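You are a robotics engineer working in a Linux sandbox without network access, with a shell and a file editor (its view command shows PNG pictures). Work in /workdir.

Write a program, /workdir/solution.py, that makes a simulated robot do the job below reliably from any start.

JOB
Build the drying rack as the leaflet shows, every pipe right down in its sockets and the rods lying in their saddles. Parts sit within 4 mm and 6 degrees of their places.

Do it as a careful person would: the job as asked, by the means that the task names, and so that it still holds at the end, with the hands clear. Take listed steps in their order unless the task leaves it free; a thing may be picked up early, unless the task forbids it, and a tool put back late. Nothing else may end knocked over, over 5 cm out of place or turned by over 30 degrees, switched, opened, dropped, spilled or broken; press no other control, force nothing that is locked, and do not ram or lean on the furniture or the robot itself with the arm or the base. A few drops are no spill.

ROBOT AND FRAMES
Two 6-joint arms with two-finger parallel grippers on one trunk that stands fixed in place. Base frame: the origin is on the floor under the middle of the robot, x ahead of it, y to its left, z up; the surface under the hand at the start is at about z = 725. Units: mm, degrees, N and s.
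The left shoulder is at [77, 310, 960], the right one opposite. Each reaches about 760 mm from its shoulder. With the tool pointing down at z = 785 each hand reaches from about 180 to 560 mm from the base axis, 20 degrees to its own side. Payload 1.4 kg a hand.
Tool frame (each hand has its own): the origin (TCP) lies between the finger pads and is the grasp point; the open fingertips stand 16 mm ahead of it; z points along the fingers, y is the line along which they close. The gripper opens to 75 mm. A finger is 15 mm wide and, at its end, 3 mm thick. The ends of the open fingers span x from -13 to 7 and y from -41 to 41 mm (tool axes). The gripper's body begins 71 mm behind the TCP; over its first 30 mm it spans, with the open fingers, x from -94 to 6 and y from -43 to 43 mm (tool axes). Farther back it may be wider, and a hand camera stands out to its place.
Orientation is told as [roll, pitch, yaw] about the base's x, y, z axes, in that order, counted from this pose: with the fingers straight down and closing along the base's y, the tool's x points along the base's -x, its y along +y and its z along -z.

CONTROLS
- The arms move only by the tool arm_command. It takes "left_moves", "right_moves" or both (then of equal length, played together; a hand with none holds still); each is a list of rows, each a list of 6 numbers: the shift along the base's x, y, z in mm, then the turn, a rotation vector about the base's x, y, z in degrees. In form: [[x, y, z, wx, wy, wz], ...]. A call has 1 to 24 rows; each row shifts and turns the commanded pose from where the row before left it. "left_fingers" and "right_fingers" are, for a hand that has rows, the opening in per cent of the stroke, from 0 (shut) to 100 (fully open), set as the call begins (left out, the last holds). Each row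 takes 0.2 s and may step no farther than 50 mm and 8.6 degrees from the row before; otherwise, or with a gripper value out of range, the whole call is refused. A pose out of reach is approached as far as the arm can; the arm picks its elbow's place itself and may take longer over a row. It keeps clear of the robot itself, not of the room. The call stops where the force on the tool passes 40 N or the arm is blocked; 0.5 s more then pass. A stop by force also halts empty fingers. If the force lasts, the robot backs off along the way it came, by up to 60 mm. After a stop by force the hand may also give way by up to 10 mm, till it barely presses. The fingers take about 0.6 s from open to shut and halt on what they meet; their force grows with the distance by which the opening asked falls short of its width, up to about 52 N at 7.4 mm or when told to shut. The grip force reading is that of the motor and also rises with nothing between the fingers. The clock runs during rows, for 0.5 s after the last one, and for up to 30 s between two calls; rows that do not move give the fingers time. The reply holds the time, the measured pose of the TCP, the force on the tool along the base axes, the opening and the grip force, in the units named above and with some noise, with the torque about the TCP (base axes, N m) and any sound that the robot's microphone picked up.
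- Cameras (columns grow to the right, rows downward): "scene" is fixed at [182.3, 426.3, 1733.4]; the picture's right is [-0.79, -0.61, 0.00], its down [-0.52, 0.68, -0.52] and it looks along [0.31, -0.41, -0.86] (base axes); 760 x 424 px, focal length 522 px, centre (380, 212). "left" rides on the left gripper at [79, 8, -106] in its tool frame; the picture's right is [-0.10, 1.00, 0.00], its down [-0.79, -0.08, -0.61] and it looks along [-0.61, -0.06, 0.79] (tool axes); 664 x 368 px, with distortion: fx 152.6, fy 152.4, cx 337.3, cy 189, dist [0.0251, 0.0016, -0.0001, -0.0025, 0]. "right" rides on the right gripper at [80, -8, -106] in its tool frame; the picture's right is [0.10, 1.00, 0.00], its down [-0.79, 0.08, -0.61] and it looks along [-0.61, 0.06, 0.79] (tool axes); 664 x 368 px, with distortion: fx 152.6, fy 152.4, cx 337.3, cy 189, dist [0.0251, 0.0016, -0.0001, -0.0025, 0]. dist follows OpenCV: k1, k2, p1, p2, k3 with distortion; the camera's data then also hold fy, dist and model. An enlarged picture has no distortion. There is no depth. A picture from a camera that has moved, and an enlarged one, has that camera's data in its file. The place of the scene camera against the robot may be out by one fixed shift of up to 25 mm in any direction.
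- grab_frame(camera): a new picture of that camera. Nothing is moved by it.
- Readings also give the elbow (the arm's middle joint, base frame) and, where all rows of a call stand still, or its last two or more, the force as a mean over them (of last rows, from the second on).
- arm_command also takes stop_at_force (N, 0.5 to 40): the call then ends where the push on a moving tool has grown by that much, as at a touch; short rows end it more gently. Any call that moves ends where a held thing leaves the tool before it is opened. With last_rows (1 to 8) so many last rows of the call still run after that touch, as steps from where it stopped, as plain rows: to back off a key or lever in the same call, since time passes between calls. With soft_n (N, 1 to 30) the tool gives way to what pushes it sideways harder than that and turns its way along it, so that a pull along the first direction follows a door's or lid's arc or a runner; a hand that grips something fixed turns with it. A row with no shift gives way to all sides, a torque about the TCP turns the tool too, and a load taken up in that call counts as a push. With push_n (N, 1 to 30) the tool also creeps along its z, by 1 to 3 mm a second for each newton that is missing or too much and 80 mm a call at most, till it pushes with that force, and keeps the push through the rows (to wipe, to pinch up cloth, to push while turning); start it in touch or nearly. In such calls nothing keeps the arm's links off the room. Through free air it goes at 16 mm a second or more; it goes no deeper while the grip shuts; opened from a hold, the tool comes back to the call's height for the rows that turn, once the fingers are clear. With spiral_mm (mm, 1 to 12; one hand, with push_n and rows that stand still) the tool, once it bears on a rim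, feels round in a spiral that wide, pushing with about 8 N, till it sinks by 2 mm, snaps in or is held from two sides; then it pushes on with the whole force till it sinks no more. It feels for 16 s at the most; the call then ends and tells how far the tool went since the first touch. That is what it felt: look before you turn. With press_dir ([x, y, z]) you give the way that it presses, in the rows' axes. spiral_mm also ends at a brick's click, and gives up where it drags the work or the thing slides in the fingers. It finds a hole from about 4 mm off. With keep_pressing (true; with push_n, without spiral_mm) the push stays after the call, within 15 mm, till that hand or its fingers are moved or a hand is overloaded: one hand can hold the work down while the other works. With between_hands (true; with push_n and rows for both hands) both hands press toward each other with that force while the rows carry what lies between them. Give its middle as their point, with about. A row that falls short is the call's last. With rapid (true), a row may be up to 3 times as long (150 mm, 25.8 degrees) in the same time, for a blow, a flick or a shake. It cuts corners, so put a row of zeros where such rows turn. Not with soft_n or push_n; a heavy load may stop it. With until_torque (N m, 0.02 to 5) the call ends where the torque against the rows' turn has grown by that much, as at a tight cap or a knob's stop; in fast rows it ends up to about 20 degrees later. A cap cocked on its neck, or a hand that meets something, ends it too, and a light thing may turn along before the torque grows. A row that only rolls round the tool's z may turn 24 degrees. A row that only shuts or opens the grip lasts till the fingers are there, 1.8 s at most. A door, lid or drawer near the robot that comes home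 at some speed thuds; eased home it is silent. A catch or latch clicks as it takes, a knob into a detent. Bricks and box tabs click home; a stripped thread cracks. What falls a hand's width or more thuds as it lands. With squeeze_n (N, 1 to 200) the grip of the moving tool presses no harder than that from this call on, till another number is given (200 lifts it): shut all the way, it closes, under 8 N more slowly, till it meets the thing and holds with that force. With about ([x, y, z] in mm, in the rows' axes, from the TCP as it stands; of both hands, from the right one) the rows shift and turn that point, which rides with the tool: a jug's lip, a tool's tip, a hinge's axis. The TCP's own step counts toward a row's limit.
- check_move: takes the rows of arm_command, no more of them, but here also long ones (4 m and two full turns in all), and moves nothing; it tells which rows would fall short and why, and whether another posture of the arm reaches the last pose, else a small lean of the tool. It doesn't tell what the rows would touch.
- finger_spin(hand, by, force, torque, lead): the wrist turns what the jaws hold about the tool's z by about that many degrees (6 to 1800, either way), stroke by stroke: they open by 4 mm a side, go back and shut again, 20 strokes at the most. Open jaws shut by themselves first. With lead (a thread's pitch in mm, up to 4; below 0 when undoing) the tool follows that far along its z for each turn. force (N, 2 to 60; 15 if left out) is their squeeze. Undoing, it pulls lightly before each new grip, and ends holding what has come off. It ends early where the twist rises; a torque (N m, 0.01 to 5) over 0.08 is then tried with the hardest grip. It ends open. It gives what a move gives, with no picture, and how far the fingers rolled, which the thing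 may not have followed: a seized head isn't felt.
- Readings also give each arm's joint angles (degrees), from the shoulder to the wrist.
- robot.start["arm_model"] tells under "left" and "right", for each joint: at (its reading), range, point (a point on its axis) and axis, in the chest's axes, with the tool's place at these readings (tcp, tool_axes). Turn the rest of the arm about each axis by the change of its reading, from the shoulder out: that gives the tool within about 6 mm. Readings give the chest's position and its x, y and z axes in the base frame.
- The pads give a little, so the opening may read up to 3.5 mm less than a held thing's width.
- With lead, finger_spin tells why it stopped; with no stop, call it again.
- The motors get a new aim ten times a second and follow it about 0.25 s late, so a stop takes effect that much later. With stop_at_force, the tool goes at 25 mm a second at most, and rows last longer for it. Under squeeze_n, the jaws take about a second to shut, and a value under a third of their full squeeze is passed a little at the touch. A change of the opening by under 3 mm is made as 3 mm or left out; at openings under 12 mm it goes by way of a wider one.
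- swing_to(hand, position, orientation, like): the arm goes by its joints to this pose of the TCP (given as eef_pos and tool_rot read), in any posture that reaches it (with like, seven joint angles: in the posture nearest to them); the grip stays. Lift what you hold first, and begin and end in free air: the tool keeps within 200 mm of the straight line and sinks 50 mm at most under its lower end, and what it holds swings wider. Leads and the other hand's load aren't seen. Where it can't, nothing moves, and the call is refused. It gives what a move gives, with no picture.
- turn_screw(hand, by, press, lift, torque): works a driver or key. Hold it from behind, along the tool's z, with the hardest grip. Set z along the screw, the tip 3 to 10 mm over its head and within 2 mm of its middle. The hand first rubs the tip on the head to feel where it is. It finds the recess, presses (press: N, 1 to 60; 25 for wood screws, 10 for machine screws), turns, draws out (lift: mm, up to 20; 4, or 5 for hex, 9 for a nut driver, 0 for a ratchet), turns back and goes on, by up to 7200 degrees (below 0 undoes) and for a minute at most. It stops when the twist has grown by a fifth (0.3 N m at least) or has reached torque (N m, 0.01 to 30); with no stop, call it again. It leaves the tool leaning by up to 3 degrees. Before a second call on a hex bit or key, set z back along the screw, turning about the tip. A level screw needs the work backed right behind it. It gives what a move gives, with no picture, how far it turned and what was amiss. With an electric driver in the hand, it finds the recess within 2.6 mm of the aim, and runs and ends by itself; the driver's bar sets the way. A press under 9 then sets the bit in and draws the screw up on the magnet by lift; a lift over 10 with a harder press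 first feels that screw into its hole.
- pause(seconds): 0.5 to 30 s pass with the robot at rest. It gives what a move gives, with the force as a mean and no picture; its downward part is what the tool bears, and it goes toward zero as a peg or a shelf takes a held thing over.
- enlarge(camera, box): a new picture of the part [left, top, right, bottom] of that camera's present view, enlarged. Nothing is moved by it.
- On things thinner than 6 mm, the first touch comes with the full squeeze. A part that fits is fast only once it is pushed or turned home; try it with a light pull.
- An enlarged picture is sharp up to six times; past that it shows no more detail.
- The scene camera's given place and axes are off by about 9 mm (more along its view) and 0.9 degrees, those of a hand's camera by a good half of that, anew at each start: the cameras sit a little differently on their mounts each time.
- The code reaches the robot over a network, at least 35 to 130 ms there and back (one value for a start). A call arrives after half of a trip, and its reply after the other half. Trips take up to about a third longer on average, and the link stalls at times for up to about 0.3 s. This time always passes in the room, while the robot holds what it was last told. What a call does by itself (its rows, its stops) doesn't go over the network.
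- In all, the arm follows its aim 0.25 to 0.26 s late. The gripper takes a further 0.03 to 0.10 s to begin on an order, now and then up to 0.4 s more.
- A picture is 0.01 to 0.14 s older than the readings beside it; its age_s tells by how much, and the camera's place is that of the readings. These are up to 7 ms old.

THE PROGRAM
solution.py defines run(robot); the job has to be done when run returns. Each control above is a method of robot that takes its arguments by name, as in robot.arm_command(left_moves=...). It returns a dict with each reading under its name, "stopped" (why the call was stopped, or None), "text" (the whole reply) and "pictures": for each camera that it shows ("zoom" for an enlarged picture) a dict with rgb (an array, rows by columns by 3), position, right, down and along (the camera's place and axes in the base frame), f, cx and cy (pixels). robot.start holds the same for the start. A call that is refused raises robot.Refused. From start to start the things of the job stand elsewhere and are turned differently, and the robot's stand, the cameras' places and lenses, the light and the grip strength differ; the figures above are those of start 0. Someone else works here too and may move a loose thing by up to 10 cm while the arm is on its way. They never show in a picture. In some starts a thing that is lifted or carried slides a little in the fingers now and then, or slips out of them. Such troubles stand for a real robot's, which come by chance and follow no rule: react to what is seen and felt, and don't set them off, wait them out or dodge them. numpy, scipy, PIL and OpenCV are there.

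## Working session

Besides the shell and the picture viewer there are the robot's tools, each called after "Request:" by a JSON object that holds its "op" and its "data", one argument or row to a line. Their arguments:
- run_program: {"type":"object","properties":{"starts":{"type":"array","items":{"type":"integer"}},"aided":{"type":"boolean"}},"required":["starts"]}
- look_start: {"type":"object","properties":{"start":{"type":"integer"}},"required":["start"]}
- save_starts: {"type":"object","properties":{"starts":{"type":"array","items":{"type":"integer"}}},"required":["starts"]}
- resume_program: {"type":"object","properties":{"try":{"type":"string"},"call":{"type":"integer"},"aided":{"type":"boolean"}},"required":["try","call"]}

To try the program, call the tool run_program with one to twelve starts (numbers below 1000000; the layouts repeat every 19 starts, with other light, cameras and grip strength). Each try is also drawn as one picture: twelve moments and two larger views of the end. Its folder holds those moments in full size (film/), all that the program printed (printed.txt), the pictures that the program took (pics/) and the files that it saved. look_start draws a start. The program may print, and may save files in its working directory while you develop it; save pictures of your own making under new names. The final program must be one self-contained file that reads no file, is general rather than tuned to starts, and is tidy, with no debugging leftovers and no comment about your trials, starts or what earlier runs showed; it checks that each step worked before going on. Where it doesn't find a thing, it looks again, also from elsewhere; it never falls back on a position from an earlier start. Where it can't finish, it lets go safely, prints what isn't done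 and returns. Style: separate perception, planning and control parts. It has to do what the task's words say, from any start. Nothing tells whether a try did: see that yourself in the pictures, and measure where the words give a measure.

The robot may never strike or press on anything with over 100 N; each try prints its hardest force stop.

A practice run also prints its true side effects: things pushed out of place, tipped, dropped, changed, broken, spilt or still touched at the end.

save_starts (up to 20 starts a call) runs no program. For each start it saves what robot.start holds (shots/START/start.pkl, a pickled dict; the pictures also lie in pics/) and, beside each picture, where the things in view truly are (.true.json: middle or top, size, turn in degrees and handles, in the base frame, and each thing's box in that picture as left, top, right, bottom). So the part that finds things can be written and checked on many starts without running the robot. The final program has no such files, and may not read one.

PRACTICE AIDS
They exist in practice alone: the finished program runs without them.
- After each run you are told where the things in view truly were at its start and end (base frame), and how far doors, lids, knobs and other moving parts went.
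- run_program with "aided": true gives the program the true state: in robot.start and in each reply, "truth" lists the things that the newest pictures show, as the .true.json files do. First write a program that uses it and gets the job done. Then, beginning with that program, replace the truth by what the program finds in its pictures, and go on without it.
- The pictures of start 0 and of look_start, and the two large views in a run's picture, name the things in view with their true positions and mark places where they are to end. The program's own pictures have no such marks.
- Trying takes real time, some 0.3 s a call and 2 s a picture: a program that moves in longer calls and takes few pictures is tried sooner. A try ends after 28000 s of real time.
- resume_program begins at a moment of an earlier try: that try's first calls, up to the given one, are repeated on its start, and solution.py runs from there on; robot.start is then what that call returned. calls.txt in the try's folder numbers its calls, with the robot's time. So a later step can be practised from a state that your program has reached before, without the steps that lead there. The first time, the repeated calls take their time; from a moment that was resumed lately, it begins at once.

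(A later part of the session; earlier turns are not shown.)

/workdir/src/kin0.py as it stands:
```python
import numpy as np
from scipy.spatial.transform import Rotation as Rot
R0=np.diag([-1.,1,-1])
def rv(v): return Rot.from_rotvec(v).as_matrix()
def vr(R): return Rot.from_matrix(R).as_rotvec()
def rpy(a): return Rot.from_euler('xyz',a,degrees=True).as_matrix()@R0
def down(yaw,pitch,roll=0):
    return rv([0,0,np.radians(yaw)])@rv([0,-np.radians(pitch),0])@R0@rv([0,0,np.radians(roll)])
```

```bash
cd /workdir; cat >> src/kin0.py <<'EOF'
J=[0,1,3,4,5,6]
class Kin:
    def __init__(s,start,hand):
        m=start['arm_model'][hand]
        C=np.array(start['chest axes']).T; c=np.array(start['chest position'])
        s.q0=np.radians(np.array(m['at'])[J]); s.rng=np.radians(np.array(m['range'])[J])
        s.pt=np.array(m['point'])[J]@C.T+c; s.ax=np.array(m['axis'])[J]@C.T
        s.ax/=np.linalg.norm(s.ax,axis=1)[:,None]
        s.p=C@np.array(m['tcp'])+c; U,_,V=np.linalg.svd(C@np.array(m['tool_axes']).T); s.R=U@V
    def fk(s,q,jac=False):
        R=np.eye(3);t=np.zeros(3);A=[];P=[]
        for i in range(6):
            A.append(R@s.ax[i]);P.append(R@s.pt[i]+t)
            Ri=rv(s.ax[i]*(q[i]-s.q0[i]))
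            t=t+R@(s.pt[i]-Ri@s.pt[i]);R=R@Ri
        p=R@s.p+t;Rt=R@s.R
        if not jac: return p,Rt
        A=np.array(A);P=np.array(P)
        return p,Rt,np.vstack([np.cross(A,p-P).T,A.T]),A,P
    def ik(s,p,R,q):
        q=q.copy()
        for i in range(40):
            pp,RR,Jm,_,_=s.fk(q,True)
            e=np.r_[p-pp,vr(R@RR.T)*200];Jm=Jm*np.r_[1,1,1,200,200,200][:,None]
            if np.abs(e).max()<1e-3:break
            d=np.linalg.solve(Jm.T@Jm+np.eye(6)*4,Jm.T@e);d*=min(1,.4/np.abs(d).max())
            q=np.clip(q+d,s.rng[:,0],s.rng[:,1])
        return q,np.linalg.norm(e)
EOF
cat > tmp/an1.py <<'EOF'
import sys;sys.path.insert(0,'src')
from kin0 import *
import pickle
np.set_printoptions(precision=2,suppress=True,linewidth=200)
st=pickle.load(open('shots/9/start.pkl','rb'));log=pickle.load(open('runs/003_start9/log.pkl','rb'))
K=Kin(st,'left')
p=np.array(st['left_eef_pos']);R=rpy(st['left_tool_rot'])
for i,(rows,k,r) in enumerate(log):
    for w in rows:
        p=p+w[:3];R=rv(np.radians(w[3:]))@R
    q=np.radians(np.array(r['left_joint angles'])[J])
    qc,e=K.ik(p,R,q)
    pf,Rf=K.fk(q)
    if i<1 or i%2==0 or i>75: print(i,np.sum(rows,0)[np.abs(np.sum(rows,0)).argmax()],np.degrees(q),'cmd-q',np.degrees(qc-q),*(['fk-read',pf-r['left_eef_pos']] if i%20==0 else []))
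EOF
python3 tmp/an1.py
```

```text
0 -408.60000000000014 [23.  20.4 96.2 20.1 87.9 -2.2] cmd-q [ 0.17  0.99 -1.31 -1.36  0.81  0.92] fk-read [ 0.26 -0.31 -0.09]
2 0 [23.  20.4 96.  19.6 88.2 -2.2] cmd-q [ 0.17  0.99 -1.11 -0.86  0.51  0.92]
4 1.0 [23.  20.4 96.  19.6 88.2 -2.2] cmd-q [ 0.12  1.19 -1.39 -0.78  0.47  0.88]
6 1.0 [23.  20.8 95.5 19.6 88.2 -2.2] cmd-q [ 0.01  1.19 -1.44 -0.62  0.4   0.8 ]
8 1.0 [22.8 21.4 94.9 19.5 88.2 -2.2] cmd-q [ 0.1   0.98 -1.4  -0.36  0.32  0.73]
10 -1.0 [22.8 21.6 94.4 19.5 88.2 -2.2] cmd-q [ 0.1   0.78 -0.9  -0.36  0.32  0.73]
12 -1.0 [22.9 21.6 94.4 19.5 88.2 -2.2] cmd-q [ 0.11  0.39 -0.34 -0.52  0.4   0.8 ]
14 -1.0 [23.  21.6 94.4 19.5 88.2 -2.2] cmd-q [ 0.12 -0.01  0.21 -0.68  0.47  0.88]
16 -1.0 [23.  21.6 94.7 19.3 88.2 -2.2] cmd-q [ 0.23 -0.4   0.46 -0.64  0.55  0.96]
18 -1.0 [23.1 21.5 94.9 19.2 88.3 -2.1] cmd-q [ 0.24 -0.7   0.8  -0.69  0.53  0.93]
20 3.0 [23.  21.5 95.4 19.2 88.3 -2.1] cmd-q [ 0.23 -0.3  -0.24 -0.54  0.45  0.86] fk-read [ 0.15  0.11 -0.11]
22 3.0 [22.9 21.6 94.8 19.2 88.3 -2.1] cmd-q [ 0.    0.78 -1.3  -0.06  0.22  0.63]
24 -3.0 [23.1 21.5 94.8 19.1 88.3 -2.1] cmd-q [ 0.13 -0.3   0.36 -0.44  0.45  0.86]
26 -3.0 [23.2 21.5 96.  18.9 88.4 -1.9] cmd-q [ 0.36 -1.48  0.78 -0.69  0.59  0.89]
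28 -10.0 [23.2 21.5 96.3 18.7 88.5 -1.9] cmd-q [ 0.36 -1.48  0.48 -0.49  0.49  0.89]
30 1.0 [23.2 21.4 96.4 18.7 88.5 -1.9] cmd-q [ 0.1  -1.55  0.61 -0.54  0.3   0.71]
32 1.0 [23.1 21.2 96.5 18.7 88.4 -1.9] cmd-q [-0.06 -1.52  0.74 -0.6   0.22  0.53]
34 1.0 [23.  21.2 96.7 18.7 88.4 -1.9] cmd-q [-0.22 -1.68  0.76 -0.65  0.04  0.34]
36 -1.0 [23.  21.1 96.7 18.7 88.4 -1.9] cmd-q [ 0.04 -1.42  0.54 -0.6   0.22  0.53]
38 -1.0 [23.1 21.1 96.7 18.7 88.4 -1.9] cmd-q [ 0.2  -1.25  0.31 -0.54  0.4   0.71]
40 -1.0 [23.3 21.1 96.8 18.7 88.5 -1.9] cmd-q [ 0.26 -1.08 -0.02 -0.49  0.49  0.89] fk-read [-0.09 -0.29 -0.29]
42 -1.0 [23.4 21.1 96.8 18.7 88.5 -1.8] cmd-q [ 0.42 -0.91 -0.25 -0.43  0.67  0.97]
44 -1.0 [23.8 21.1 96.8 18.7 88.8 -1.5] cmd-q [ 0.27 -0.74 -0.49 -0.36  0.55  0.85]
46 3.0 [23.4 21.1 96.8 18.7 88.7 -1.6] cmd-q [-0.1  -1.25  0.21 -0.54  0.1   0.41]
48 -3.0 [23.3 21.1 96.8 18.7 88.7 -1.6] cmd-q [ 0.   -1.25  0.21 -0.54  0.1   0.41]
50 -3.0 [23.6 21.1 96.8 18.7 88.8 -1.5] cmd-q [ 0.47 -0.74 -0.49 -0.36  0.55  0.85]
52 10.0 [23.5 21.  96.8 18.7 88.9 -1.4] cmd-q [-0.33 -1.23  0.33 -0.57 -0.19  0.12]
54 1.0 [24.  21.1 96.7 18.7 89.  -1.3] cmd-q [ 0.45 -0.52 -0.92 -0.05  0.62  0.92]
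56 1.0 [24.  21.1 96.6 18.7 89.  -1.3] cmd-q [ 0.45 -0.62 -1.15  0.38  0.62  0.92]
58 1.0 [24.  21.  96.5 18.7 89.  -1.3] cmd-q [ 0.45 -0.61 -1.39  0.81  0.62  0.92]
60 -1.0 [24.2 21.  96.1 18.7 89.1 -1.2] cmd-q [ 0.25 -0.61 -0.99  0.81  0.52  0.82] fk-read [ 0.41 -0.39  0.65]
62 -1.0 [24.2 21.  96.1 18.7 89.2 -1.2] cmd-q [ 0.25 -0.52 -0.65  0.38  0.42  0.82]
64 -1.0 [24.2 21.  96.1 18.7 89.1 -1.2] cmd-q [ 0.25 -0.42 -0.32 -0.05  0.52  0.82]
66 -1.0 [24.2 21.  96.1 18.7 89.2 -1.2] cmd-q [ 0.25 -0.32  0.02 -0.48  0.42  0.82]
68 -1.0 [24.2 21.  96.1 18.7 89.2 -1.2] cmd-q [ 0.25 -0.22  0.34 -0.91  0.42  0.82]
70 3.0 [24.2 21.  96.2 18.5 89.2 -1.2] cmd-q [ 0.25 -0.32 -0.08 -0.28  0.42  0.82]
72 3.0 [24.2 21.  96.1 18.5 89.2 -1.2] cmd-q [ 0.25 -0.61 -0.99  1.01  0.42  0.82]
74 -3.0 [24.2 21.  96.1 18.5 89.2 -1.2] cmd-q [ 0.25 -0.32  0.02 -0.28  0.42  0.82]
76 -3.0 [24.3 21.  96.4 17.7 89.2 -1.2] cmd-q [ 0.15 -0.01  0.69 -0.77  0.42  0.82]
77 10.0 [24.2 21.  96.4 17.7 89.2 -1.2] cmd-q [ 0.25 -0.52 -0.95  1.38  0.42  0.82]
78 -10.0 [24.2 21.  96.4 17.7 89.2 -1.2] cmd-q [ 0.25 -0.01  0.69 -0.77  0.42  0.82]
79 1.0 [24.3 21.  96.4 17.7 89.7 -1.2] cmd-q [ 0.48  0.24  0.1  -0.02  0.79  0.42]
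80 1.0 [24.7 21.  96.4 17.8 90.6 -1.2] cmd-q [ 0.41  0.51 -0.49  0.62  0.77  0.02] fk-read [ 0.26 -0.22  0.21]
81 1.0 [25.  21.1 96.4 17.9 91.4 -1.3] cmd-q [ 0.44  0.68 -1.09  1.26  0.85 -0.28]
82 1.0 [25.3 21.1 96.  18.7 92.4 -1.3] cmd-q [ 0.47  0.97 -1.28  1.18  0.73 -0.66]
83 -1.0 [25.3 21.1 95.9 18.8 92.3 -1.5] cmd-q [ 0.14  0.68 -0.59  0.36 -0.05 -0.08]
84 -1.0 [25.1 21.1 95.9 18.7 91.7 -1.4] cmd-q [ 0.01  0.41  0.01 -0.28 -0.33  0.22]
85 -1.0 [25.  21.1 95.9 18.6 91.3 -1.4] cmd-q [-0.22  0.14  0.6  -0.92 -0.81  0.62]
86 -1.0 [24.8 21.  96.8 17.6 90.1 -1.3] cmd-q [-0.35 -0.01  0.29 -0.67 -0.48  0.92]
87 -1.0 [24.3 21.  96.9 17.1 89.2 -0.8] cmd-q [-0.18 -0.26  0.78 -0.92 -0.46  0.84]
88 -1.0 [24.2 21.  97.2 16.7 88.5 -0.3] cmd-q [-0.41 -0.5   1.07 -1.29 -0.63  0.76]
89 5.0 [25.1 21.1 97.1 17.4 91.3 -0.8] cmd-q [ 0.34  0.68 -1.79  1.76  0.95 -0.78]
90 -5.0 [24.  21.  97.5 16.6 88.9 -0.6] cmd-q [-0.21 -0.5   0.77 -1.19 -1.03  1.06]
91 1.0 [23.9 21.  97.5 16.3 88.   0. ] cmd-q [-0.25  0.05 -0.51  0.74 -0.52  0.64]
92 1.0 [23.9 21.1 97.1 17.2 87.9  0.2] cmd-q [-0.4   0.52 -1.41  1.47 -0.81  0.62]
93 1.0 [23.5 21.3 95.3 18.9 87.1  0.2] cmd-q [-0.14  0.92 -0.92  1.4  -0.39  0.79]
94 1.0 [23.5 21.8 94.3 20.6 86.8  0.4] cmd-q [-0.28  1.03 -1.25  1.33 -0.48  0.75]
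95 -1.0 [23.5 21.9 94.1 20.9 86.8  0.4] cmd-q [-0.14  0.32  0.28 -0.6  -0.09  0.59]
96 -1.0 [23.5 21.8 94.6 20.  86.9  0.4] cmd-q [ 0.   -0.18  1.09 -1.33  0.19  0.42]
97 -1.0 [23.6 21.8 96.  18.5 86.9  0.4] cmd-q [ 0.05 -0.75  0.99 -1.46  0.58  0.24]
98 -1.0 [23.7 21.7 97.2 17.1 87.3  0.4] cmd-q [ 0.09 -1.2   1.07 -1.69  0.57  0.06]
99 -1.0 [23.7 21.7 98.7 14.9 87.6  0.3] cmd-q [ 0.24 -1.73  0.83 -1.13  0.65 -0.03]
100 -1.0 [23.7 21.2 99.5 13.7 87.7  0.3] cmd-q [ 0.39 -1.75  1.27 -1.56  0.94 -0.23] fk-read [0.68 0.07 0.4 ]
101 5.0 [23.5 21.4 95.4 17.7 87.2  0.4] cmd-q [-0.14  0.82 -1.02  2.6  -0.49  0.59]
102 -5.0 [23.7 21.2 99.9 14.9 87.6  0.3] cmd-q [ 0.39 -1.75  0.87 -2.77  1.04 -0.23]
103 1.0 [ 23.8  20.8 100.   13.1  88.8   0.4] cmd-q [ 0.52 -1.36  0.79 -0.99  0.74  0.5 ]
104 1.0 [ 24.1  20.8 100.3  12.8  89.7   0.7] cmd-q [ 0.45 -1.36  0.49 -0.69  0.75  1.03]
105 1.0 [ 24.3  20.8 100.3  12.8  90.6   1.5] cmd-q [ 0.48 -1.36  0.48 -0.67  0.76  1.06]
106 1.0 [ 24.7  20.8 100.3  12.8  91.6   2.4] cmd-q [ 0.31 -1.34  0.46 -0.63  0.67  0.99]
107 -1.0 [ 24.6  20.8 100.3  12.8  91.6   2.4] cmd-q [ 0.18 -1.36  0.48 -0.67 -0.24  0.16]
108 -1.0 [ 24.5  20.8 100.3  12.8  91.1   2.4] cmd-q [ 0.05 -1.36  0.49 -0.69 -0.65 -0.67]
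109 -1.0 [ 24.4  20.8 100.4  12.7  90.    1.5] cmd-q [-0.08 -1.36  0.39 -0.59 -0.46 -0.6 ]
110 -1.0 [ 24.3  20.8 100.4  12.7  89.    0.9] cmd-q [-0.21 -1.35  0.37 -0.56 -0.36 -0.83]
111 -1.0 [ 24.3  20.8 100.4  12.7  88.4  -0.1] cmd-q [-0.44 -1.32  0.33 -0.53 -0.67 -0.66]
112 -1.0 [ 23.8  20.8 100.4  12.7  87.2  -0.9] cmd-q [-0.17 -1.29  0.28 -0.47 -0.38 -0.69]
113 5.0 [ 24.2  20.8 100.4  12.7  90.1   1. ] cmd-q [ 0.58 -1.36  0.38 -0.57  1.26  1.56]
114 -5.0 [ 23.9  20.8 100.4  12.7  87.8  -0.5] cmd-q [-0.27 -1.29  0.28 -0.47 -0.98 -1.09]
```

```bash
cd /workdir; cat > tmp/body1.py <<'EOF'
import pickle, time
class A:
    def __init__(s,robot,hand,log):
        s.rb=robot;s.h=hand;s.K=Kin(robot.start,hand);s.r=robot.start;s.log=log
        s.p=np.array(s.r[hand+'_eef_pos']);s.R=rpy(s.r[hand+'_tool_rot'])
    def q(s): return np.radians(np.array(s.r[s.h+'_joint angles'])[J])
    def goto(s,p,R,**k):
        d=np.r_[p-s.p,np.degrees(vr(R@s.R.T))]
        n=int(max(np.linalg.norm(d[:3])/40,np.linalg.norm(d[3:])/8))+1
        rows=[list(map(float,d/n))]*n+[[0.]*6]
        while rows:
            s.r=s.rb.arm_command(**{s.h+'_moves':rows[:24]},**k); rows=rows[24:]
            if s.r['stopped']: print('STOP',s.r['stopped'])
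        s.p,s.R=np.array(p,float),R
    def cam(s):
        p=np.array(s.r[s.h+'_eef_pos']);R=rpy(s.r[s.h+'_tool_rot'])
        pic=s.rb.start['pictures'][s.h];R0_=rpy(s.rb.start[s.h+'_tool_rot']);p0=np.array(s.rb.start[s.h+'_eef_pos'])
        C=np.array([pic['right'],pic['down'],pic['along']]).T
        return p+R@R0_.T@(pic['position']-p0),R@R0_.T@C
    def zoom(s,P,z,tag=''):
        c,C=s.cam();v=C.T@(np.array(P)-c);u=337+153*v[0]/v[2];w=189+153*v[1]/v[2]
        hw,hh=332/z,184/z;u=np.clip(u,hw,664-hw);w=np.clip(w,hh,368-hh)
        r=s.rb.enlarge(camera=s.h,box=[int(u-hw),int(w-hh),int(u+hw),int(w+hh)])
        s.log.append(dict(tag=tag,hand=s.h,pic=r['pictures']['zoom'],r={k:v for k,v in s.r.items() if k!='pictures'},cmd=(s.p,s.R)))
def szoom(robot,P,z,log,tag):
    pic=robot.start['pictures']['scene'];C=np.array([pic['right'],pic['down'],pic['along']]).T
    v=C.T@(np.array(P)-pic['position']);u=380+pic['f']*v[0]/v[2];w=212+pic['f']*v[1]/v[2]
    hw,hh=380/z,212/z;u=np.clip(u,hw,760-hw);w=np.clip(w,hh,424-hh)
    r=robot.enlarge(camera='scene',box=[int(u-hw),int(w-hh),int(u+hw),int(w+hh)])
    log.append(dict(tag=tag,hand='scene',pic=r['pictures']['zoom']))
def run(robot):
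    log=[];rng=np.random.default_rng(1)
    T=robot.start['truth']
    T=T['things'] if isinstance(T,dict) else T
    b=np.array([t for t in T if t['name']=='drying rack base'][0]['centre'])
    szoom(robot,b,2.2,log,'base')
    for hand,sg in (('left',1),('right',-1)):
        a=A(robot,hand,log);p0,Ra=a.p,a.R
        a.goto(p0*[1,1,0]+[0,0,980],down(0,20))
        n=0
        while n<22:
            p=np.array([b[0]+rng.uniform(-120,60),b[1]+sg*rng.uniform(-60,140),rng.uniform(890,990)])
            yaw=np.degrees(np.arctan2(p[1]-sg*300,p[0]-60))
            R=down(yaw+rng.uniform(-20,20),rng.uniform(0,40),rng.uniform(-1,1)*(20 if n<10 else 90))
            q,e=a.K.ik(p,R,a.q())
            if e>1 or (np.minimum(q-a.K.rng[:,0],a.K.rng[:,1]-q)<.15).any() or q[2]<.45: continue
            a.goto(p,R);a.zoom(b,1.6,'base');n+=1
        a.goto(p0*[1,1,0]+[0,0,980],down(0,20));a.goto(p0,Ra)
    pickle.dump((robot.start,log),open('log.pkl','wb'))
EOF
cat src/kin0.py tmp/body1.py > solution.py
```

```text
(no output)
```

Request:
{"op": "run_program", "data": {
  "starts": [9,13],
  "aided": true
}}

```text
start 9: the program ran to its end; ended at 123 s after 95 calls; force stops 0; side effects: none; picture: runs/004_start9/film.png
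truly, at the start (base frame, mm): drying rack base middle [483.0, 98.0, 745.0], turned -80.0 degrees; long pipe middle [480.0, 388.0, 794.0], turned -88.0 degrees; long pipe middle [482.0, 332.0, 794.0], turned -88.0 degrees; long pipe middle [540.0, 390.0, 794.0], turned -88.0 degrees; long pipe middle [542.0, 334.0, 794.0], turned -88.0 degrees; tee rail middle [258.0, 374.0, 750.0], turned 9.0 degrees; drying rod middle [480.0, -102.0, 748.0], turned 0.0 degrees; tee rail middle [472.0, 465.0, 750.0], turned 83.0 degrees; drying rod middle [480.0, -142.0, 748.0], turned 0.0 degrees; short pipe middle [360.0, 383.0, 779.0], turned -88.0 degrees; short pipe middle [362.0, 327.0, 779.0], turned -88.0 degrees; short pipe middle [420.0, 386.0, 779.0], turned -88.0 degrees; short pipe middle [422.0, 330.0, 779.0], turned -88.0 degrees; elbow rail middle [471.0, -312.0, 750.0], turned 63.0 degrees; drying rod middle [480.0, -182.0, 748.0], turned 0.0 degrees; elbow rail middle [485.0, -433.0, 750.0], turned -75.0 degrees
truly, at the end (base frame, mm): drying rack base middle [483.0, 98.0, 745.0], turned -80.0 degrees; long pipe middle [480.0, 388.0, 794.0], turned -88.0 degrees; long pipe middle [482.0, 332.0, 794.0], turned -88.0 degrees; long pipe middle [540.0, 390.0, 794.0], turned -88.0 degrees; long pipe middle [542.0, 334.0, 794.0], turned -88.0 degrees; tee rail middle [258.0, 374.0, 750.0], turned 9.0 degrees; drying rod middle [480.0, -102.0, 748.0], turned 0.0 degrees; tee rail middle [472.0, 465.0, 750.0], turned 83.0 degrees; drying rod middle [480.0, -142.0, 748.0], turned 0.0 degrees; short pipe middle [360.0, 383.0, 779.0], turned -88.0 degrees; short pipe middle [362.0, 327.0, 779.0], turned -88.0 degrees; short pipe middle [420.0, 386.0, 779.0], turned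 -88.0 degrees; short pipe middle [422.0, 330.0, 779.0], turned -88.0 degrees; elbow rail middle [471.0, -312.0, 750.0], turned 63.0 degrees; drying rod middle [480.0, -182.0, 748.0], turned 0.0 degrees; elbow rail middle [485.0, -433.0, 750.0], turned -75.0 degrees

start 13: the program ran to its end; ended at 118 s after 95 calls; force stops 0; side effects: none; picture: runs/004_start13/film.png
truly, at the start (base frame, mm): drying rack base middle [450.0, 127.0, 745.0], turned 4.0 degrees; long pipe middle [491.0, 364.0, 794.0], turned -90.0 degrees; long pipe middle [491.0, 308.0, 794.0], turned -90.0 degrees; long pipe middle [551.0, 363.0, 794.0], turned -90.0 degrees; long pipe middle [551.0, 307.0, 794.0], turned -90.0 degrees; tee rail middle [480.0, 440.0, 750.0], turned 81.0 degrees; drying rod middle [504.0, -100.0, 748.0], turned 8.0 degrees; tee rail middle [504.0, 546.0, 750.0], turned 92.0 degrees; drying rod middle [510.0, -140.0, 748.0], turned 8.0 degrees; short pipe middle [371.0, 364.0, 779.0], turned -90.0 degrees; short pipe middle [371.0, 308.0, 779.0], turned -90.0 degrees; short pipe middle [431.0, 364.0, 779.0], turned -90.0 degrees; short pipe middle [431.0, 308.0, 779.0], turned -90.0 degrees; elbow rail middle [437.0, -422.0, 750.0], turned 93.0 degrees; drying rod middle [515.0, -179.0, 748.0], turned 8.0 degrees; elbow rail middle [477.0, -368.0, 750.0], turned -93.0 degrees
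truly, at the end (base frame, mm): drying rack base middle [450.0, 127.0, 745.0], turned 4.0 degrees; long pipe middle [491.0, 364.0, 794.0], turned -90.0 degrees; long pipe middle [491.0, 308.0, 794.0], turned -90.0 degrees; long pipe middle [551.0, 363.0, 794.0], turned -90.0 degrees; long pipe middle [551.0, 307.0, 794.0], turned -90.0 degrees; tee rail middle [480.0, 440.0, 750.0], turned 81.0 degrees; drying rod middle [504.0, -100.0, 748.0], turned 8.0 degrees; tee rail middle [504.0, 546.0, 750.0], turned 92.0 degrees; drying rod middle [510.0, -140.0, 748.0], turned 8.0 degrees; short pipe middle [371.0, 364.0, 779.0], turned -90.0 degrees; short pipe middle [371.0, 308.0, 779.0], turned -90.0 degrees; short pipe middle [431.0, 364.0, 779.0], turned -90.0 degrees; short pipe middle [431.0, 308.0, 779.0], turned -90.0 degrees; elbow rail middle [437.0, -422.0, 750.0], turned 93.0 degrees; drying rod middle [515.0, -179.0, 748.0], turned 8.0 degrees; elbow rail middle [477.0, -368.0, 750.0], turned -93.0 degrees
```

```bash
cd /workdir; ls runs; ls -la runs/*/log.pkl
```

```text
002_start9
003_start9
004_start13
004_start9
-rw-r--r-- 1 agent agent   210771 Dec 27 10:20 runs/003_start9/log.pkl
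-rw-r--r-- 1 agent agent 36038483 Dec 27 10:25 runs/004_start13/log.pkl
-rw-r--r-- 1 agent agent 36038521 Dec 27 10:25 runs/004_start9/log.pkl
```

```bash
cd /workdir; cat > tmp/mont.py <<'EOF'
import sys,numpy as np,cv2
def montage(ims,out,cols=3,w=None):
    if w: ims=[cv2.resize(i,(w,int(i.shape[0]*w/i.shape[1])),interpolation=cv2.INTER_AREA) for i in ims]
    H=max(i.shape[0] for i in ims);W=max(i.shape[1] for i in ims)
    M=np.zeros((H*((len(ims)+cols-1)//cols),W*cols,3),np.uint8)
    for k,i in enumerate(ims): M[k//cols*H:k//cols*H+i.shape[0],k%cols*W:k%cols*W+i.shape[1]]=i
    cv2.imwrite(out,M[...,::-1])
if __name__=='__main__':
    montage([cv2.imread(f)[...,::-1] for f in sys.argv[4:]],sys.argv[1],int(sys.argv[2]),int(sys.argv[3]) or None)
EOF
python3 tmp/mont.py tmp/a.png 2 0 runs/004_start9/pics/00[2-4]_zoom.png runs/004_start9/pics/0{15,18,26}_zoom.png runs/004_start13/pics/0{05,36}_zoom.png; ls -la --time-style=full-iso runs/004_start*/log.pkl
```

```text
-rw-r--r-- 1 agent agent 36038483 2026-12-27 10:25:44.226483890 +0000 runs/004_start13/log.pkl
-rw-r--r-- 1 agent agent 36038521 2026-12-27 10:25:55.026483962 +0000 runs/004_start9/log.pkl[ WARN:0@0.038] global loadsave.cpp:275 findDecoder imread_('runs/004_start9/pics/015_zoom.png'): can't open/read file: check file path/integrity
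Traceback (most recent call last):
  File "/workdir/tmp/mont.py", line 9, in <module>
    montage([cv2.imread(f)[...,::-1] for f in sys.argv[4:]],sys.argv[1],int(sys.argv[2]),int(sys.argv[3]) or None)
             ~~~~~~~~~~~~~^^^^^^^^^^
TypeError: 'NoneType' object is not subscriptable
```

View /workdir/tmp/a.png

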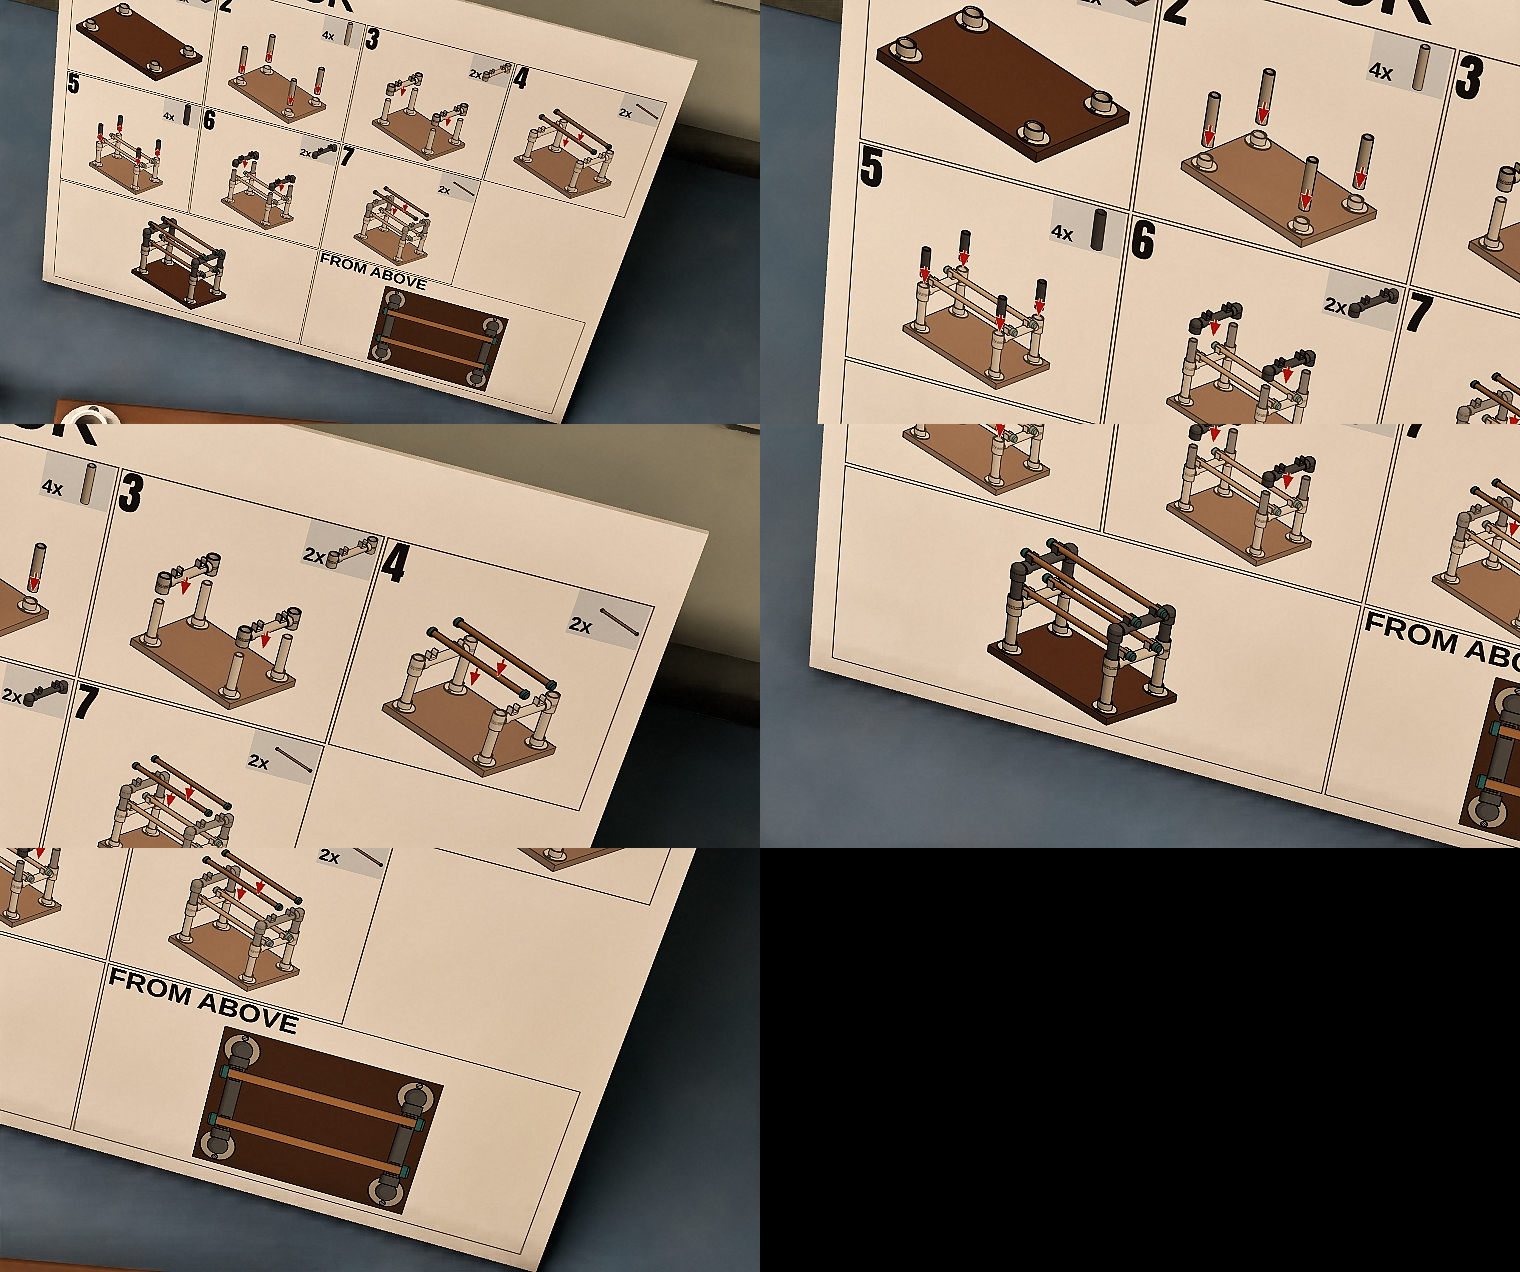

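```bash
cd /workdir; ls runs/004_start9/pics | tr '\n' ' ' | cut -c1-600; python3 -c "
import sys;sys.path.insert(0,'tmp')
from mont import *
import pickle
st,log=pickle.load(open('runs/004_start9/log.pkl','rb'))
st2,log2=pickle.load(open('runs/004_start13/log.pkl','rb'))
montage([log[i]['pic']['rgb'] for i in (1,2,15,26)]+[log2[i]['pic']['rgb'] for i in (5,36)],'tmp/a.png',2)
print(log[1]['r']['truth'] if 'truth' in log[1]['r'] else None)
" | cut -c1-600
```

```text
000_left.json 000_left.png 000_right.json 000_right.png 000_scene.json 000_scene.png 001_zoom.json 001_zoom.png 004_zoom.json 004_zoom.png 007_zoom.json 007_zoom.png 009_zoom.json 009_zoom.png 011_zoom.json 011_zoom.png 014_zoom.json 014_zoom.png 016_zoom.json 016_zoom.png 018_zoom.json 018_zoom.png 020_zoom.json 020_zoom.png 023_zoom.json 023_zoom.png 025_zoom.json 025_zoom.png 027_zoom.json 027_zoom.png 030_zoom.json 030_zoom.png 032_zoom.json 032_zoom.png 035_zoom.json 035_zoom.png 037_zoom.json 037_zoom.png 039_zoom.json 039_zoom.png 042_zoom.json 042_zoom.png 044_zoom.json 044_zoom.png 04
[{'name': 'drying rack base', 'centre': [483.0, 98.0, 745.0], 'size': [300.0, 220.0, 40.0], 'yaw': -80.0, 'tilt': 0, 'foot_top_z': [725.0, 765.0]}, {'name': 'long pipe', 'centre': [480.0, 388.0, 794.0], 'size': [21.0, 21.0, 115.0], 'yaw': -88.0, 'tilt': 0, 'foot_top_z': [737.0, 852.0]}, {'name': 'long pipe', 'centre': [482.0, 332.0, 794.0], 'size': [21.0, 21.0, 115.0], 'yaw': -88.0, 'tilt': 0, 'foot_top_z': [737.0, 852.0]}, {'name': 'long pipe', 'centre': [540.0, 390.0, 794.0], 'size': [21.0, 21.0, 115.0], 'yaw': -88.0, 'tilt': 0, 'foot_top_z': [737.0, 852.0]}, {'name': 'long pipe', 'centre': 
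```

View /workdir/tmp/a.png

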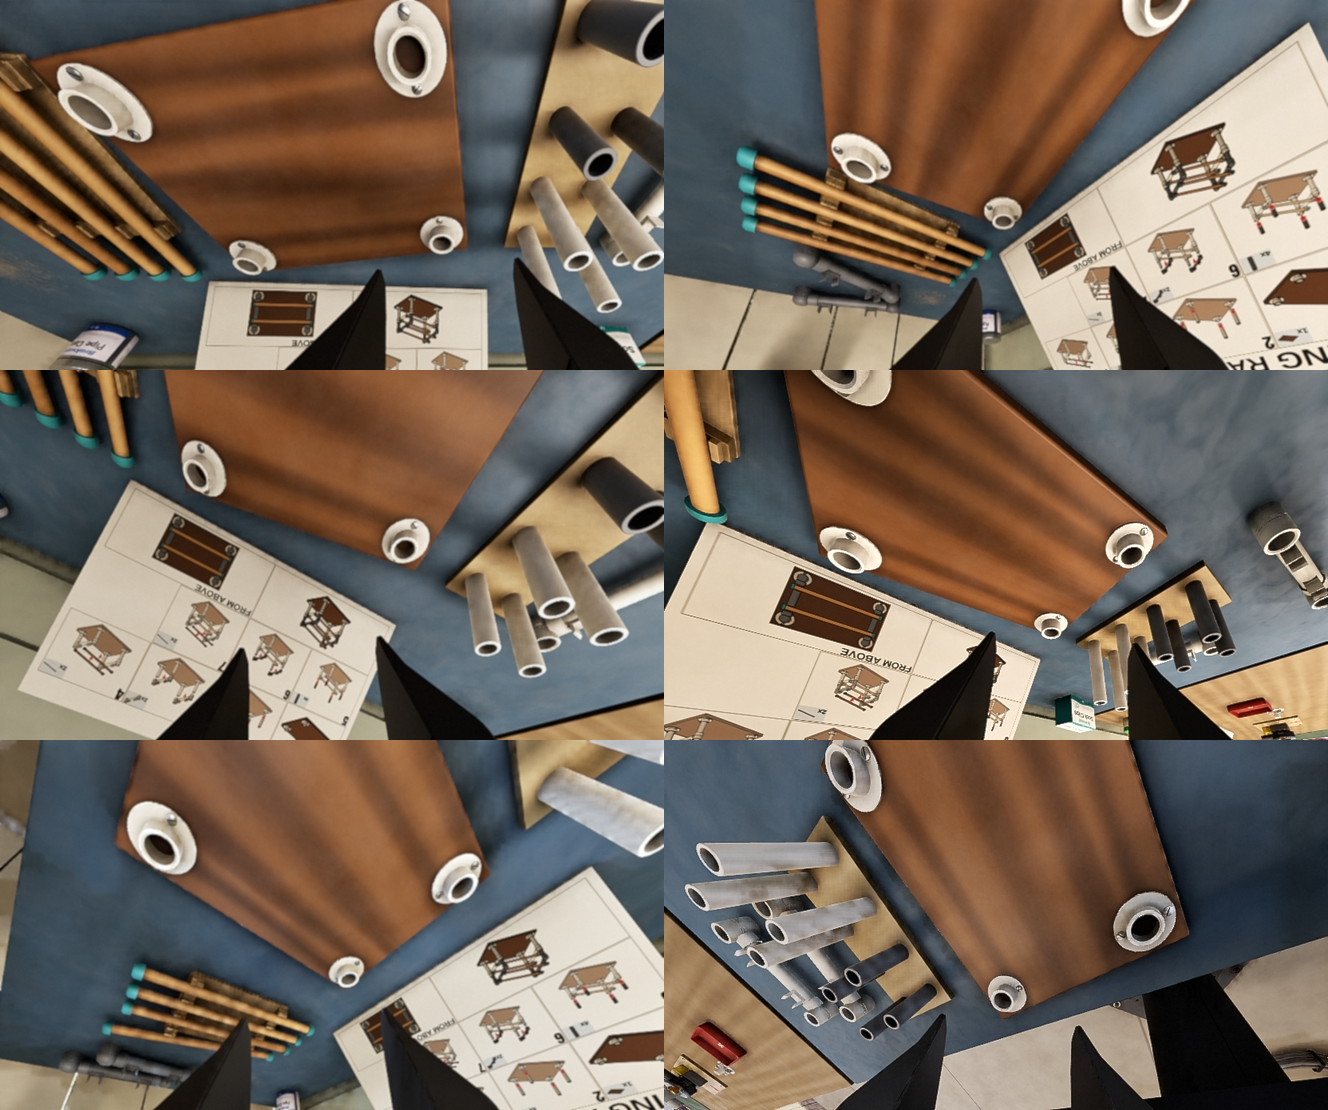

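```bash
cd /workdir; cat > src/a_geom.py <<'EOF'
import numpy as np
import cv2

cv2.setNumThreads(1)

# ======================================================================================
# Geometry.  Poses are 4x4 matrices, lengths mm, angles radians unless a name says deg.
# ======================================================================================

DEG = np.pi / 180
EX, EY, EZ = np.eye(3)


def unit(v):
    return v / np.maximum(np.linalg.norm(v, axis=-1, keepdims=True), 1e-12)


def rot(v):
    """Rotation matrix of a rotation vector."""
    return cv2.Rodrigues(np.asarray(v, float))[0]


def rotvec(R):
    """Rotation vector of a rotation matrix."""
    v = 0.5 * np.array([R[2, 1] - R[1, 2], R[0, 2] - R[2, 0], R[1, 0] - R[0, 1]])
    s, c = np.linalg.norm(v), 0.5 * (np.trace(R) - 1)
    if s < 1e-4 and c < 0:
        return cv2.Rodrigues(np.ascontiguousarray(R))[0].ravel()
    return v * (np.arctan2(s, c) / s) if s > 1e-9 else v


def pose(p=(0, 0, 0), R=None):
    T = np.eye(4)
    T[:3, 3] = p
    if R is not None:
        T[:3, :3] = R
    return T


def flat_pose(x, y, z, yaw):
    return pose((x, y, z), rot(EZ * yaw))


def yaw_of(T):
    return np.arctan2(T[1, 0], T[0, 0])


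def inv(T):
    return pose(-T[:3, :3].T @ T[:3, 3], T[:3, :3].T)


def apply(T, P):
    return np.asarray(P) @ T[:3, :3].T + T[:3, 3]


def shifted(T, d):
    return pose(T[:3, 3] + d, T[:3, :3])


def nudged(T, x):
    """T shifted by x[:3] and turned about its own origin by x[3:], both in the outer axes."""
    return pose(T[:3, 3] + x[:3], rot(x[3:]) @ T[:3, :3])


def difference(A, B):
    """The nudge that takes B to A."""
    return np.r_[A[:3, 3] - B[:3, 3], rotvec(A[:3, :3] @ B[:3, :3].T)]


def blend(A, B, t):
    return nudged(A, difference(B, A) * t)


def orthonormal(M):
    U, _, V = np.linalg.svd(M)
    return U @ V


def cross(a, b):
    return np.stack([a[..., 1] * b[..., 2] - a[..., 2] * b[..., 1], a[..., 2] * b[..., 0] - a[..., 0] * b[..., 2],
                     a[..., 0] * b[..., 1] - a[..., 1] * b[..., 0]], -1)


def turn_between(a, b):
    """The smallest rotation vector that takes direction a to direction b."""
    v = cross(unit(a), unit(b))
    return unit(v) * np.arctan2(np.linalg.norm(v), unit(a) @ unit(b))


def wrap(angle, period=2 * np.pi):
    return (angle + period / 2) % period - period / 2


EOF
cat > src/b_shapes.py <<'EOF'
# ======================================================================================
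# Shapes: solids that give their visible edges, hide what lies behind them, and tell distances.
# An edge sample is a row [point, tangent, direction into the solid's face].
# ======================================================================================

def line_samples(a, b, inward, step):
    n = max(int(np.linalg.norm(b - a) / step), 1)
    t = (np.arange(n)[:, None] + 0.5) / n
    return np.hstack([a + t * (b - a), np.tile(np.r_[unit(b - a), inward], (n, 1))])


def ring_samples(centre, u, v, radius, step, sign=1):
    n = int(np.clip(2 * np.pi * radius / step, 12, 90))
    t = np.arange(n)[:, None] * (2 * np.pi / n)
    out = np.cos(t) * u + np.sin(t) * v
    return np.hstack([centre + radius * out, np.cos(t) * v - np.sin(t) * u, -sign * out])


class Tube:
    """A cylinder from a to b. ends names the outer rims to be seen, bores gives the bore radius at each end."""

    def __init__(self, a, b, radius, ends=(True, True), bores=(0, 0), sides=True):
        self.a, self.b, self.radius = np.array(a, float), np.array(b, float), radius
        self.ends, self.bores, self.sides = ends, bores, sides
        self.length = np.linalg.norm(self.b - self.a)
        self.axis = (self.b - self.a) / self.length
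        self.u = unit(cross(self.axis, EX if abs(self.axis[0]) < 0.9 else EY))
        self.v = cross(self.axis, self.u)

    def edges(self, eye, step):
        out = []
        height = (eye - self.a) @ self.axis
        radial = eye - self.a - height * self.axis
        far = np.linalg.norm(radial)
        if self.sides and far > self.radius * 1.05:
            c = self.radius / far
            for s in (-1, 1):
                n = c * radial / far + s * np.sqrt(1 - c * c) * cross(self.axis, radial / far)
                out.append(line_samples(self.a + self.radius * n, self.b + self.radius * n, -n, step * 1.3))
        for centre, seen, bore, facing in zip((self.a, self.b), self.ends, self.bores,
                                              (height < -3, height > self.length + 3)):
            if seen:
                ring = ring_samples(centre, self.u, self.v, self.radius, step)
                out.append(ring if facing else ring[((eye - ring[:, :3]) * ring[:, 6:]).sum(1) < 0])
            if bore and facing:
                out.append(ring_samples(centre, self.u, self.v, bore, step, -1))
        return out

    def hides(self, eye, P, margin):
        o, d = eye - self.a, P - eye
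        oh, dh = o @ self.axis, d @ self.axis
        dh = np.where(np.abs(dh) < 1e-9, 1e-9, dh)
        t0, t1 = (-margin - oh) / dh, (self.length + margin - oh) / dh
        A = np.maximum((d * d).sum(1) - dh * dh, 1e-9)
        B = d @ o - oh * dh
        disc = B * B - A * (o @ o - oh * oh - (self.radius + margin) ** 2)
        root = np.sqrt(np.maximum(disc, 0))
        enter = np.maximum(np.maximum(np.minimum(t0, t1), (-B - root) / A), 0)
        leave = np.minimum(np.minimum(np.maximum(t0, t1), (-B + root) / A), 1)
        return (disc > 0) & (enter < leave)

    def distance(self, P):
        h = (P - self.a) @ self.axis
        r = np.linalg.norm(P - self.a - h[:, None] * self.axis, axis=1) - self.radius
        h = np.abs(h - self.length / 2) - self.length / 2
        return np.hypot(np.maximum(r, 0), np.maximum(h, 0)) + np.minimum(np.maximum(r, h), 0)


class Box:
    """An axis-parallel box; of its edges only those of the top face are used, if seen is set."""

    def __init__(self, low, high, seen=True):
        self.low, self.high, self.seen = np.array(low, float), np.array(high, float), seen

    def edges(self, eye, step):
        if not self.seen:
            return []
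        (x0, y0, _), (x1, y1, z) = self.low, self.high
        corners = np.array([[x0, y0, z], [x1, y0, z], [x1, y1, z], [x0, y1, z]])
        return [line_samples(corners[i], corners[(i + 1) % 4], inward, step * (3 if x1 - x0 > 50 else 1))
                for i, inward in enumerate((EY, -EX, -EY, EX))]

    def hides(self, eye, P, margin):
        d = P - eye
        d = np.where(np.abs(d) < 1e-9, 1e-9, d)
        t0, t1 = (self.low - margin - eye) / d, (self.high + margin - eye) / d
        return np.maximum(np.minimum(t0, t1).max(1), 0) < np.minimum(np.maximum(t0, t1).min(1), 1)

    def distance(self, P):
        d = np.maximum(self.low - P, P - self.high)
        return np.linalg.norm(np.maximum(d, 0), axis=1) + np.minimum(d.max(1), 0)


class Ball:
    def __init__(self, centre, radius):
        self.centre, self.radius = np.array(centre, float), radius

    def edges(self, eye, step):
        far = np.linalg.norm(eye - self.centre)
        w = (eye - self.centre) / far
        u = unit(cross(w, np.array([0.3, 0.9, 0.1])))
        c = min(self.radius / far, 0.99)
        return [ring_samples(self.centre + w * self.radius * c, u, cross(w, u), self.radius * np.sqrt(1 - c * c), step)]

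    def hides(self, eye, P, margin):
        d = P - eye
        t = np.clip(d @ (self.centre - eye) / (d * d).sum(1), 0, 1)
        return np.linalg.norm(eye + t[:, None] * d - self.centre, axis=1) < self.radius + margin

    def distance(self, P):
        return np.linalg.norm(P - self.centre, axis=1) - self.radius


class Shape:
    """A set of solids in one frame."""

    def __init__(self, *solids):
        self.solids = solids

    def hides(self, eye, P, margin=-0.4):
        return np.any([s.hides(eye, P, margin) for s in self.solids], axis=0)

    def edges(self, eye, step):
        rows = [e for s in self.solids for e in s.edges(eye, step)]
        if not rows:
            return np.zeros((0, 9))
        rows = np.vstack(rows)
        return rows[~self.hides(eye, rows[:, :3])]

    def distance(self, P):
        return np.min([s.distance(P) for s in self.solids], axis=0)


EOF
cat > tmp/vis0.py <<'EOF'
import sys,pickle,time
exec(open('src/a_geom.py').read());exec(open('src/b_shapes.py').read())
sys.path.insert(0,'tmp')
from mont import montage
from scipy.optimize import least_squares
np.set_printoptions(precision=2,suppress=True,linewidth=200)
class Pic:
    def __init__(s,d):
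        s.rgb=d['rgb'];s.f=d['f'];s.c=np.array([d['cx'],d['cy']])-OFF;s.T=pose(d['position'],orthonormal(np.array([d['right'],d['down'],d['along']]).T))
        g=cv2.GaussianBlur(np.sqrt(s.rgb.astype(np.float32)+8),(0,0),0.8)
        s.gx=cv2.Sobel(g,-1,1,0)/8;s.gy=cv2.Sobel(g,-1,0,1)/8
    def proj(s,T,P):
        v=apply(inv(T),P);return s.f*v[:,:2]/np.maximum(v[:,2:],1)+s.c
    def samples(s,T,things,step=3):
        out=[];idx=[]
        for k,(sh,W) in enumerate(things):
            e=sh.edges(apply(inv(W),T[:3,3]),step)
            out.append(np.hstack([apply(W,e[:,:3]),e[:,3:6]@W[:3,:3].T]));idx+=[k]*len(e)
        E=np.vstack(out);idx=np.array(idx)
        uv=s.proj(T,E[:,:3]);h,w=s.rgb.shape[:2]
        ok=(uv>3).all(1)&(uv<[w-4,h-4]).all(1)&(apply(inv(T),E[:,:3])[:,2]>20)
        for k,(sh,W) in enumerate(things): ok&=~sh.hides(apply(inv(W),T[:3,3]),apply(inv(W),E[:,:3]))
        E=E[ok];uv=uv[ok];t=unit(s.proj(T,E[:,:3]+.1*E[:,3:])-uv)
        return E[:,:3],uv,np.c_[-t[:,1],t[:,0]],idx[ok]
    def search(s,uv,n,L):
        k=np.arange(-L,L+.1,.5);X=(uv[:,None]+k[None,:,None]*n[:,None]).astype(np.float32)
        gx=cv2.remap(s.gx,X[...,0],X[...,1],cv2.INTER_LINEAR);gy=cv2.remap(s.gy,X[...,0],X[...,1],cv2.INTER_LINEAR)
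        a=((gx*n[:,0,None,None]+gy*n[:,1,None,None])**2).sum(2)**.5;b=((gx*n[:,1,None,None]-gy*n[:,0,None,None])**2).sum(2)**.5
        pk=np.zeros_like(a,bool);pk[:,1:-1]=(a[:,1:-1]>=a[:,:-2])&(a[:,1:-1]>a[:,2:])
        sc=pk*(b<.45*a)*a/(a+.4)*np.exp(-.5*(k/(L*.6))**2)*(a>.12)
        j=np.clip(sc.argmax(1),1,len(k)-2);i=np.arange(len(j))
        d=k[j]+.25*(a[i,j-1]-a[i,j+1])/np.minimum(a[i,j-1]-2*a[i,j]+a[i,j+1],-1e-6)*(sc[i,j]>0)
        return d,(sc[i,j]>0)*a[i,j]/(a[i,j]+.4)
    def fitcam(s,T,things,Ls=(20,12,8,5,3,2,2)):
        for L in Ls:
            P,uv,n,_=s.samples(T,things)
            if len(P)<20:return T,0
            d,w=s.search(uv,n,L)
            Jm=np.array([((s.proj(nudged(T,e*h),P)-uv)*n).sum(1)/h for e,h in zip(np.eye(6),[.1]*3+[1e-4]*3)]).T
            x=np.zeros(6)
            for it in range(6):
                ww=w/(1+((d-Jm@x)/(L*.2))**2)**2
                x=np.linalg.solve(Jm.T@(Jm*ww[:,None])+np.diag([.01]*3+[300]*3)*L,Jm.T@(ww*d))
            T=nudged(T,x)
        return T,float((w*(np.abs(d-Jm@x)<1)).mean())
    def draw(s,T,things,z=1):
        im=cv2.resize(s.rgb,None,fx=z,fy=z,interpolation=cv2.INTER_CUBIC);P,uv,n,_=s.samples(T,things,2)
        for u in (uv+.5)*z-.5: cv2.circle(im,(int(u[0]*8),int(u[1]*8)),4*min(z,2),(255,0,255),-1,cv2.LINE_AA,3)
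        return im
OFF=.5
EOF
cat > tmp/an2.py <<'EOF'
exec(open('tmp/vis0.py').read())
def base(bt=18,dt=4,rd=25,ro=14.5,ri=11.2):
    S=[Box((-150,-110,0),(150,110,bt))]
    for x in(-120,120):
        for y in(-80,80): S+=[Tube((x,y,bt),(x,y,bt+dt),rd,(False,True),sides=False),Tube((x,y,bt+dt),(x,y,40),ro,(False,True),(0,ri))]
    return Shape(*S)
st,log=pickle.load(open('runs/004_start9/log.pkl','rb'))
th=[(base(),flat_pose(483,98,725,-80*DEG))]
ims=[]
for i in (0,1,26):
    p=Pic(log[i]['pic']);T,sc=p.fitcam(p.T,th,(30,20,20,12,8,5,3,2,2));print(sc,difference(T,p.T)/np.r_[1,1,1,DEG,DEG,DEG])
    ims+=[p.draw(p.T,th),p.draw(T,th)]
montage(ims,'tmp/a.png',2)
EOF
python3 tmp/an2.py
```

```text
0.08114152642304472 [-19.28 -11.09  25.51   0.54  -0.47  -0.6 ]
0.6307801462404207 [-2.41 -1.86  4.24  1.76 -0.26 -1.23]
0.13019577486193135 [-12.14  13.17   4.03  -2.41  -0.8   -2.96]
```

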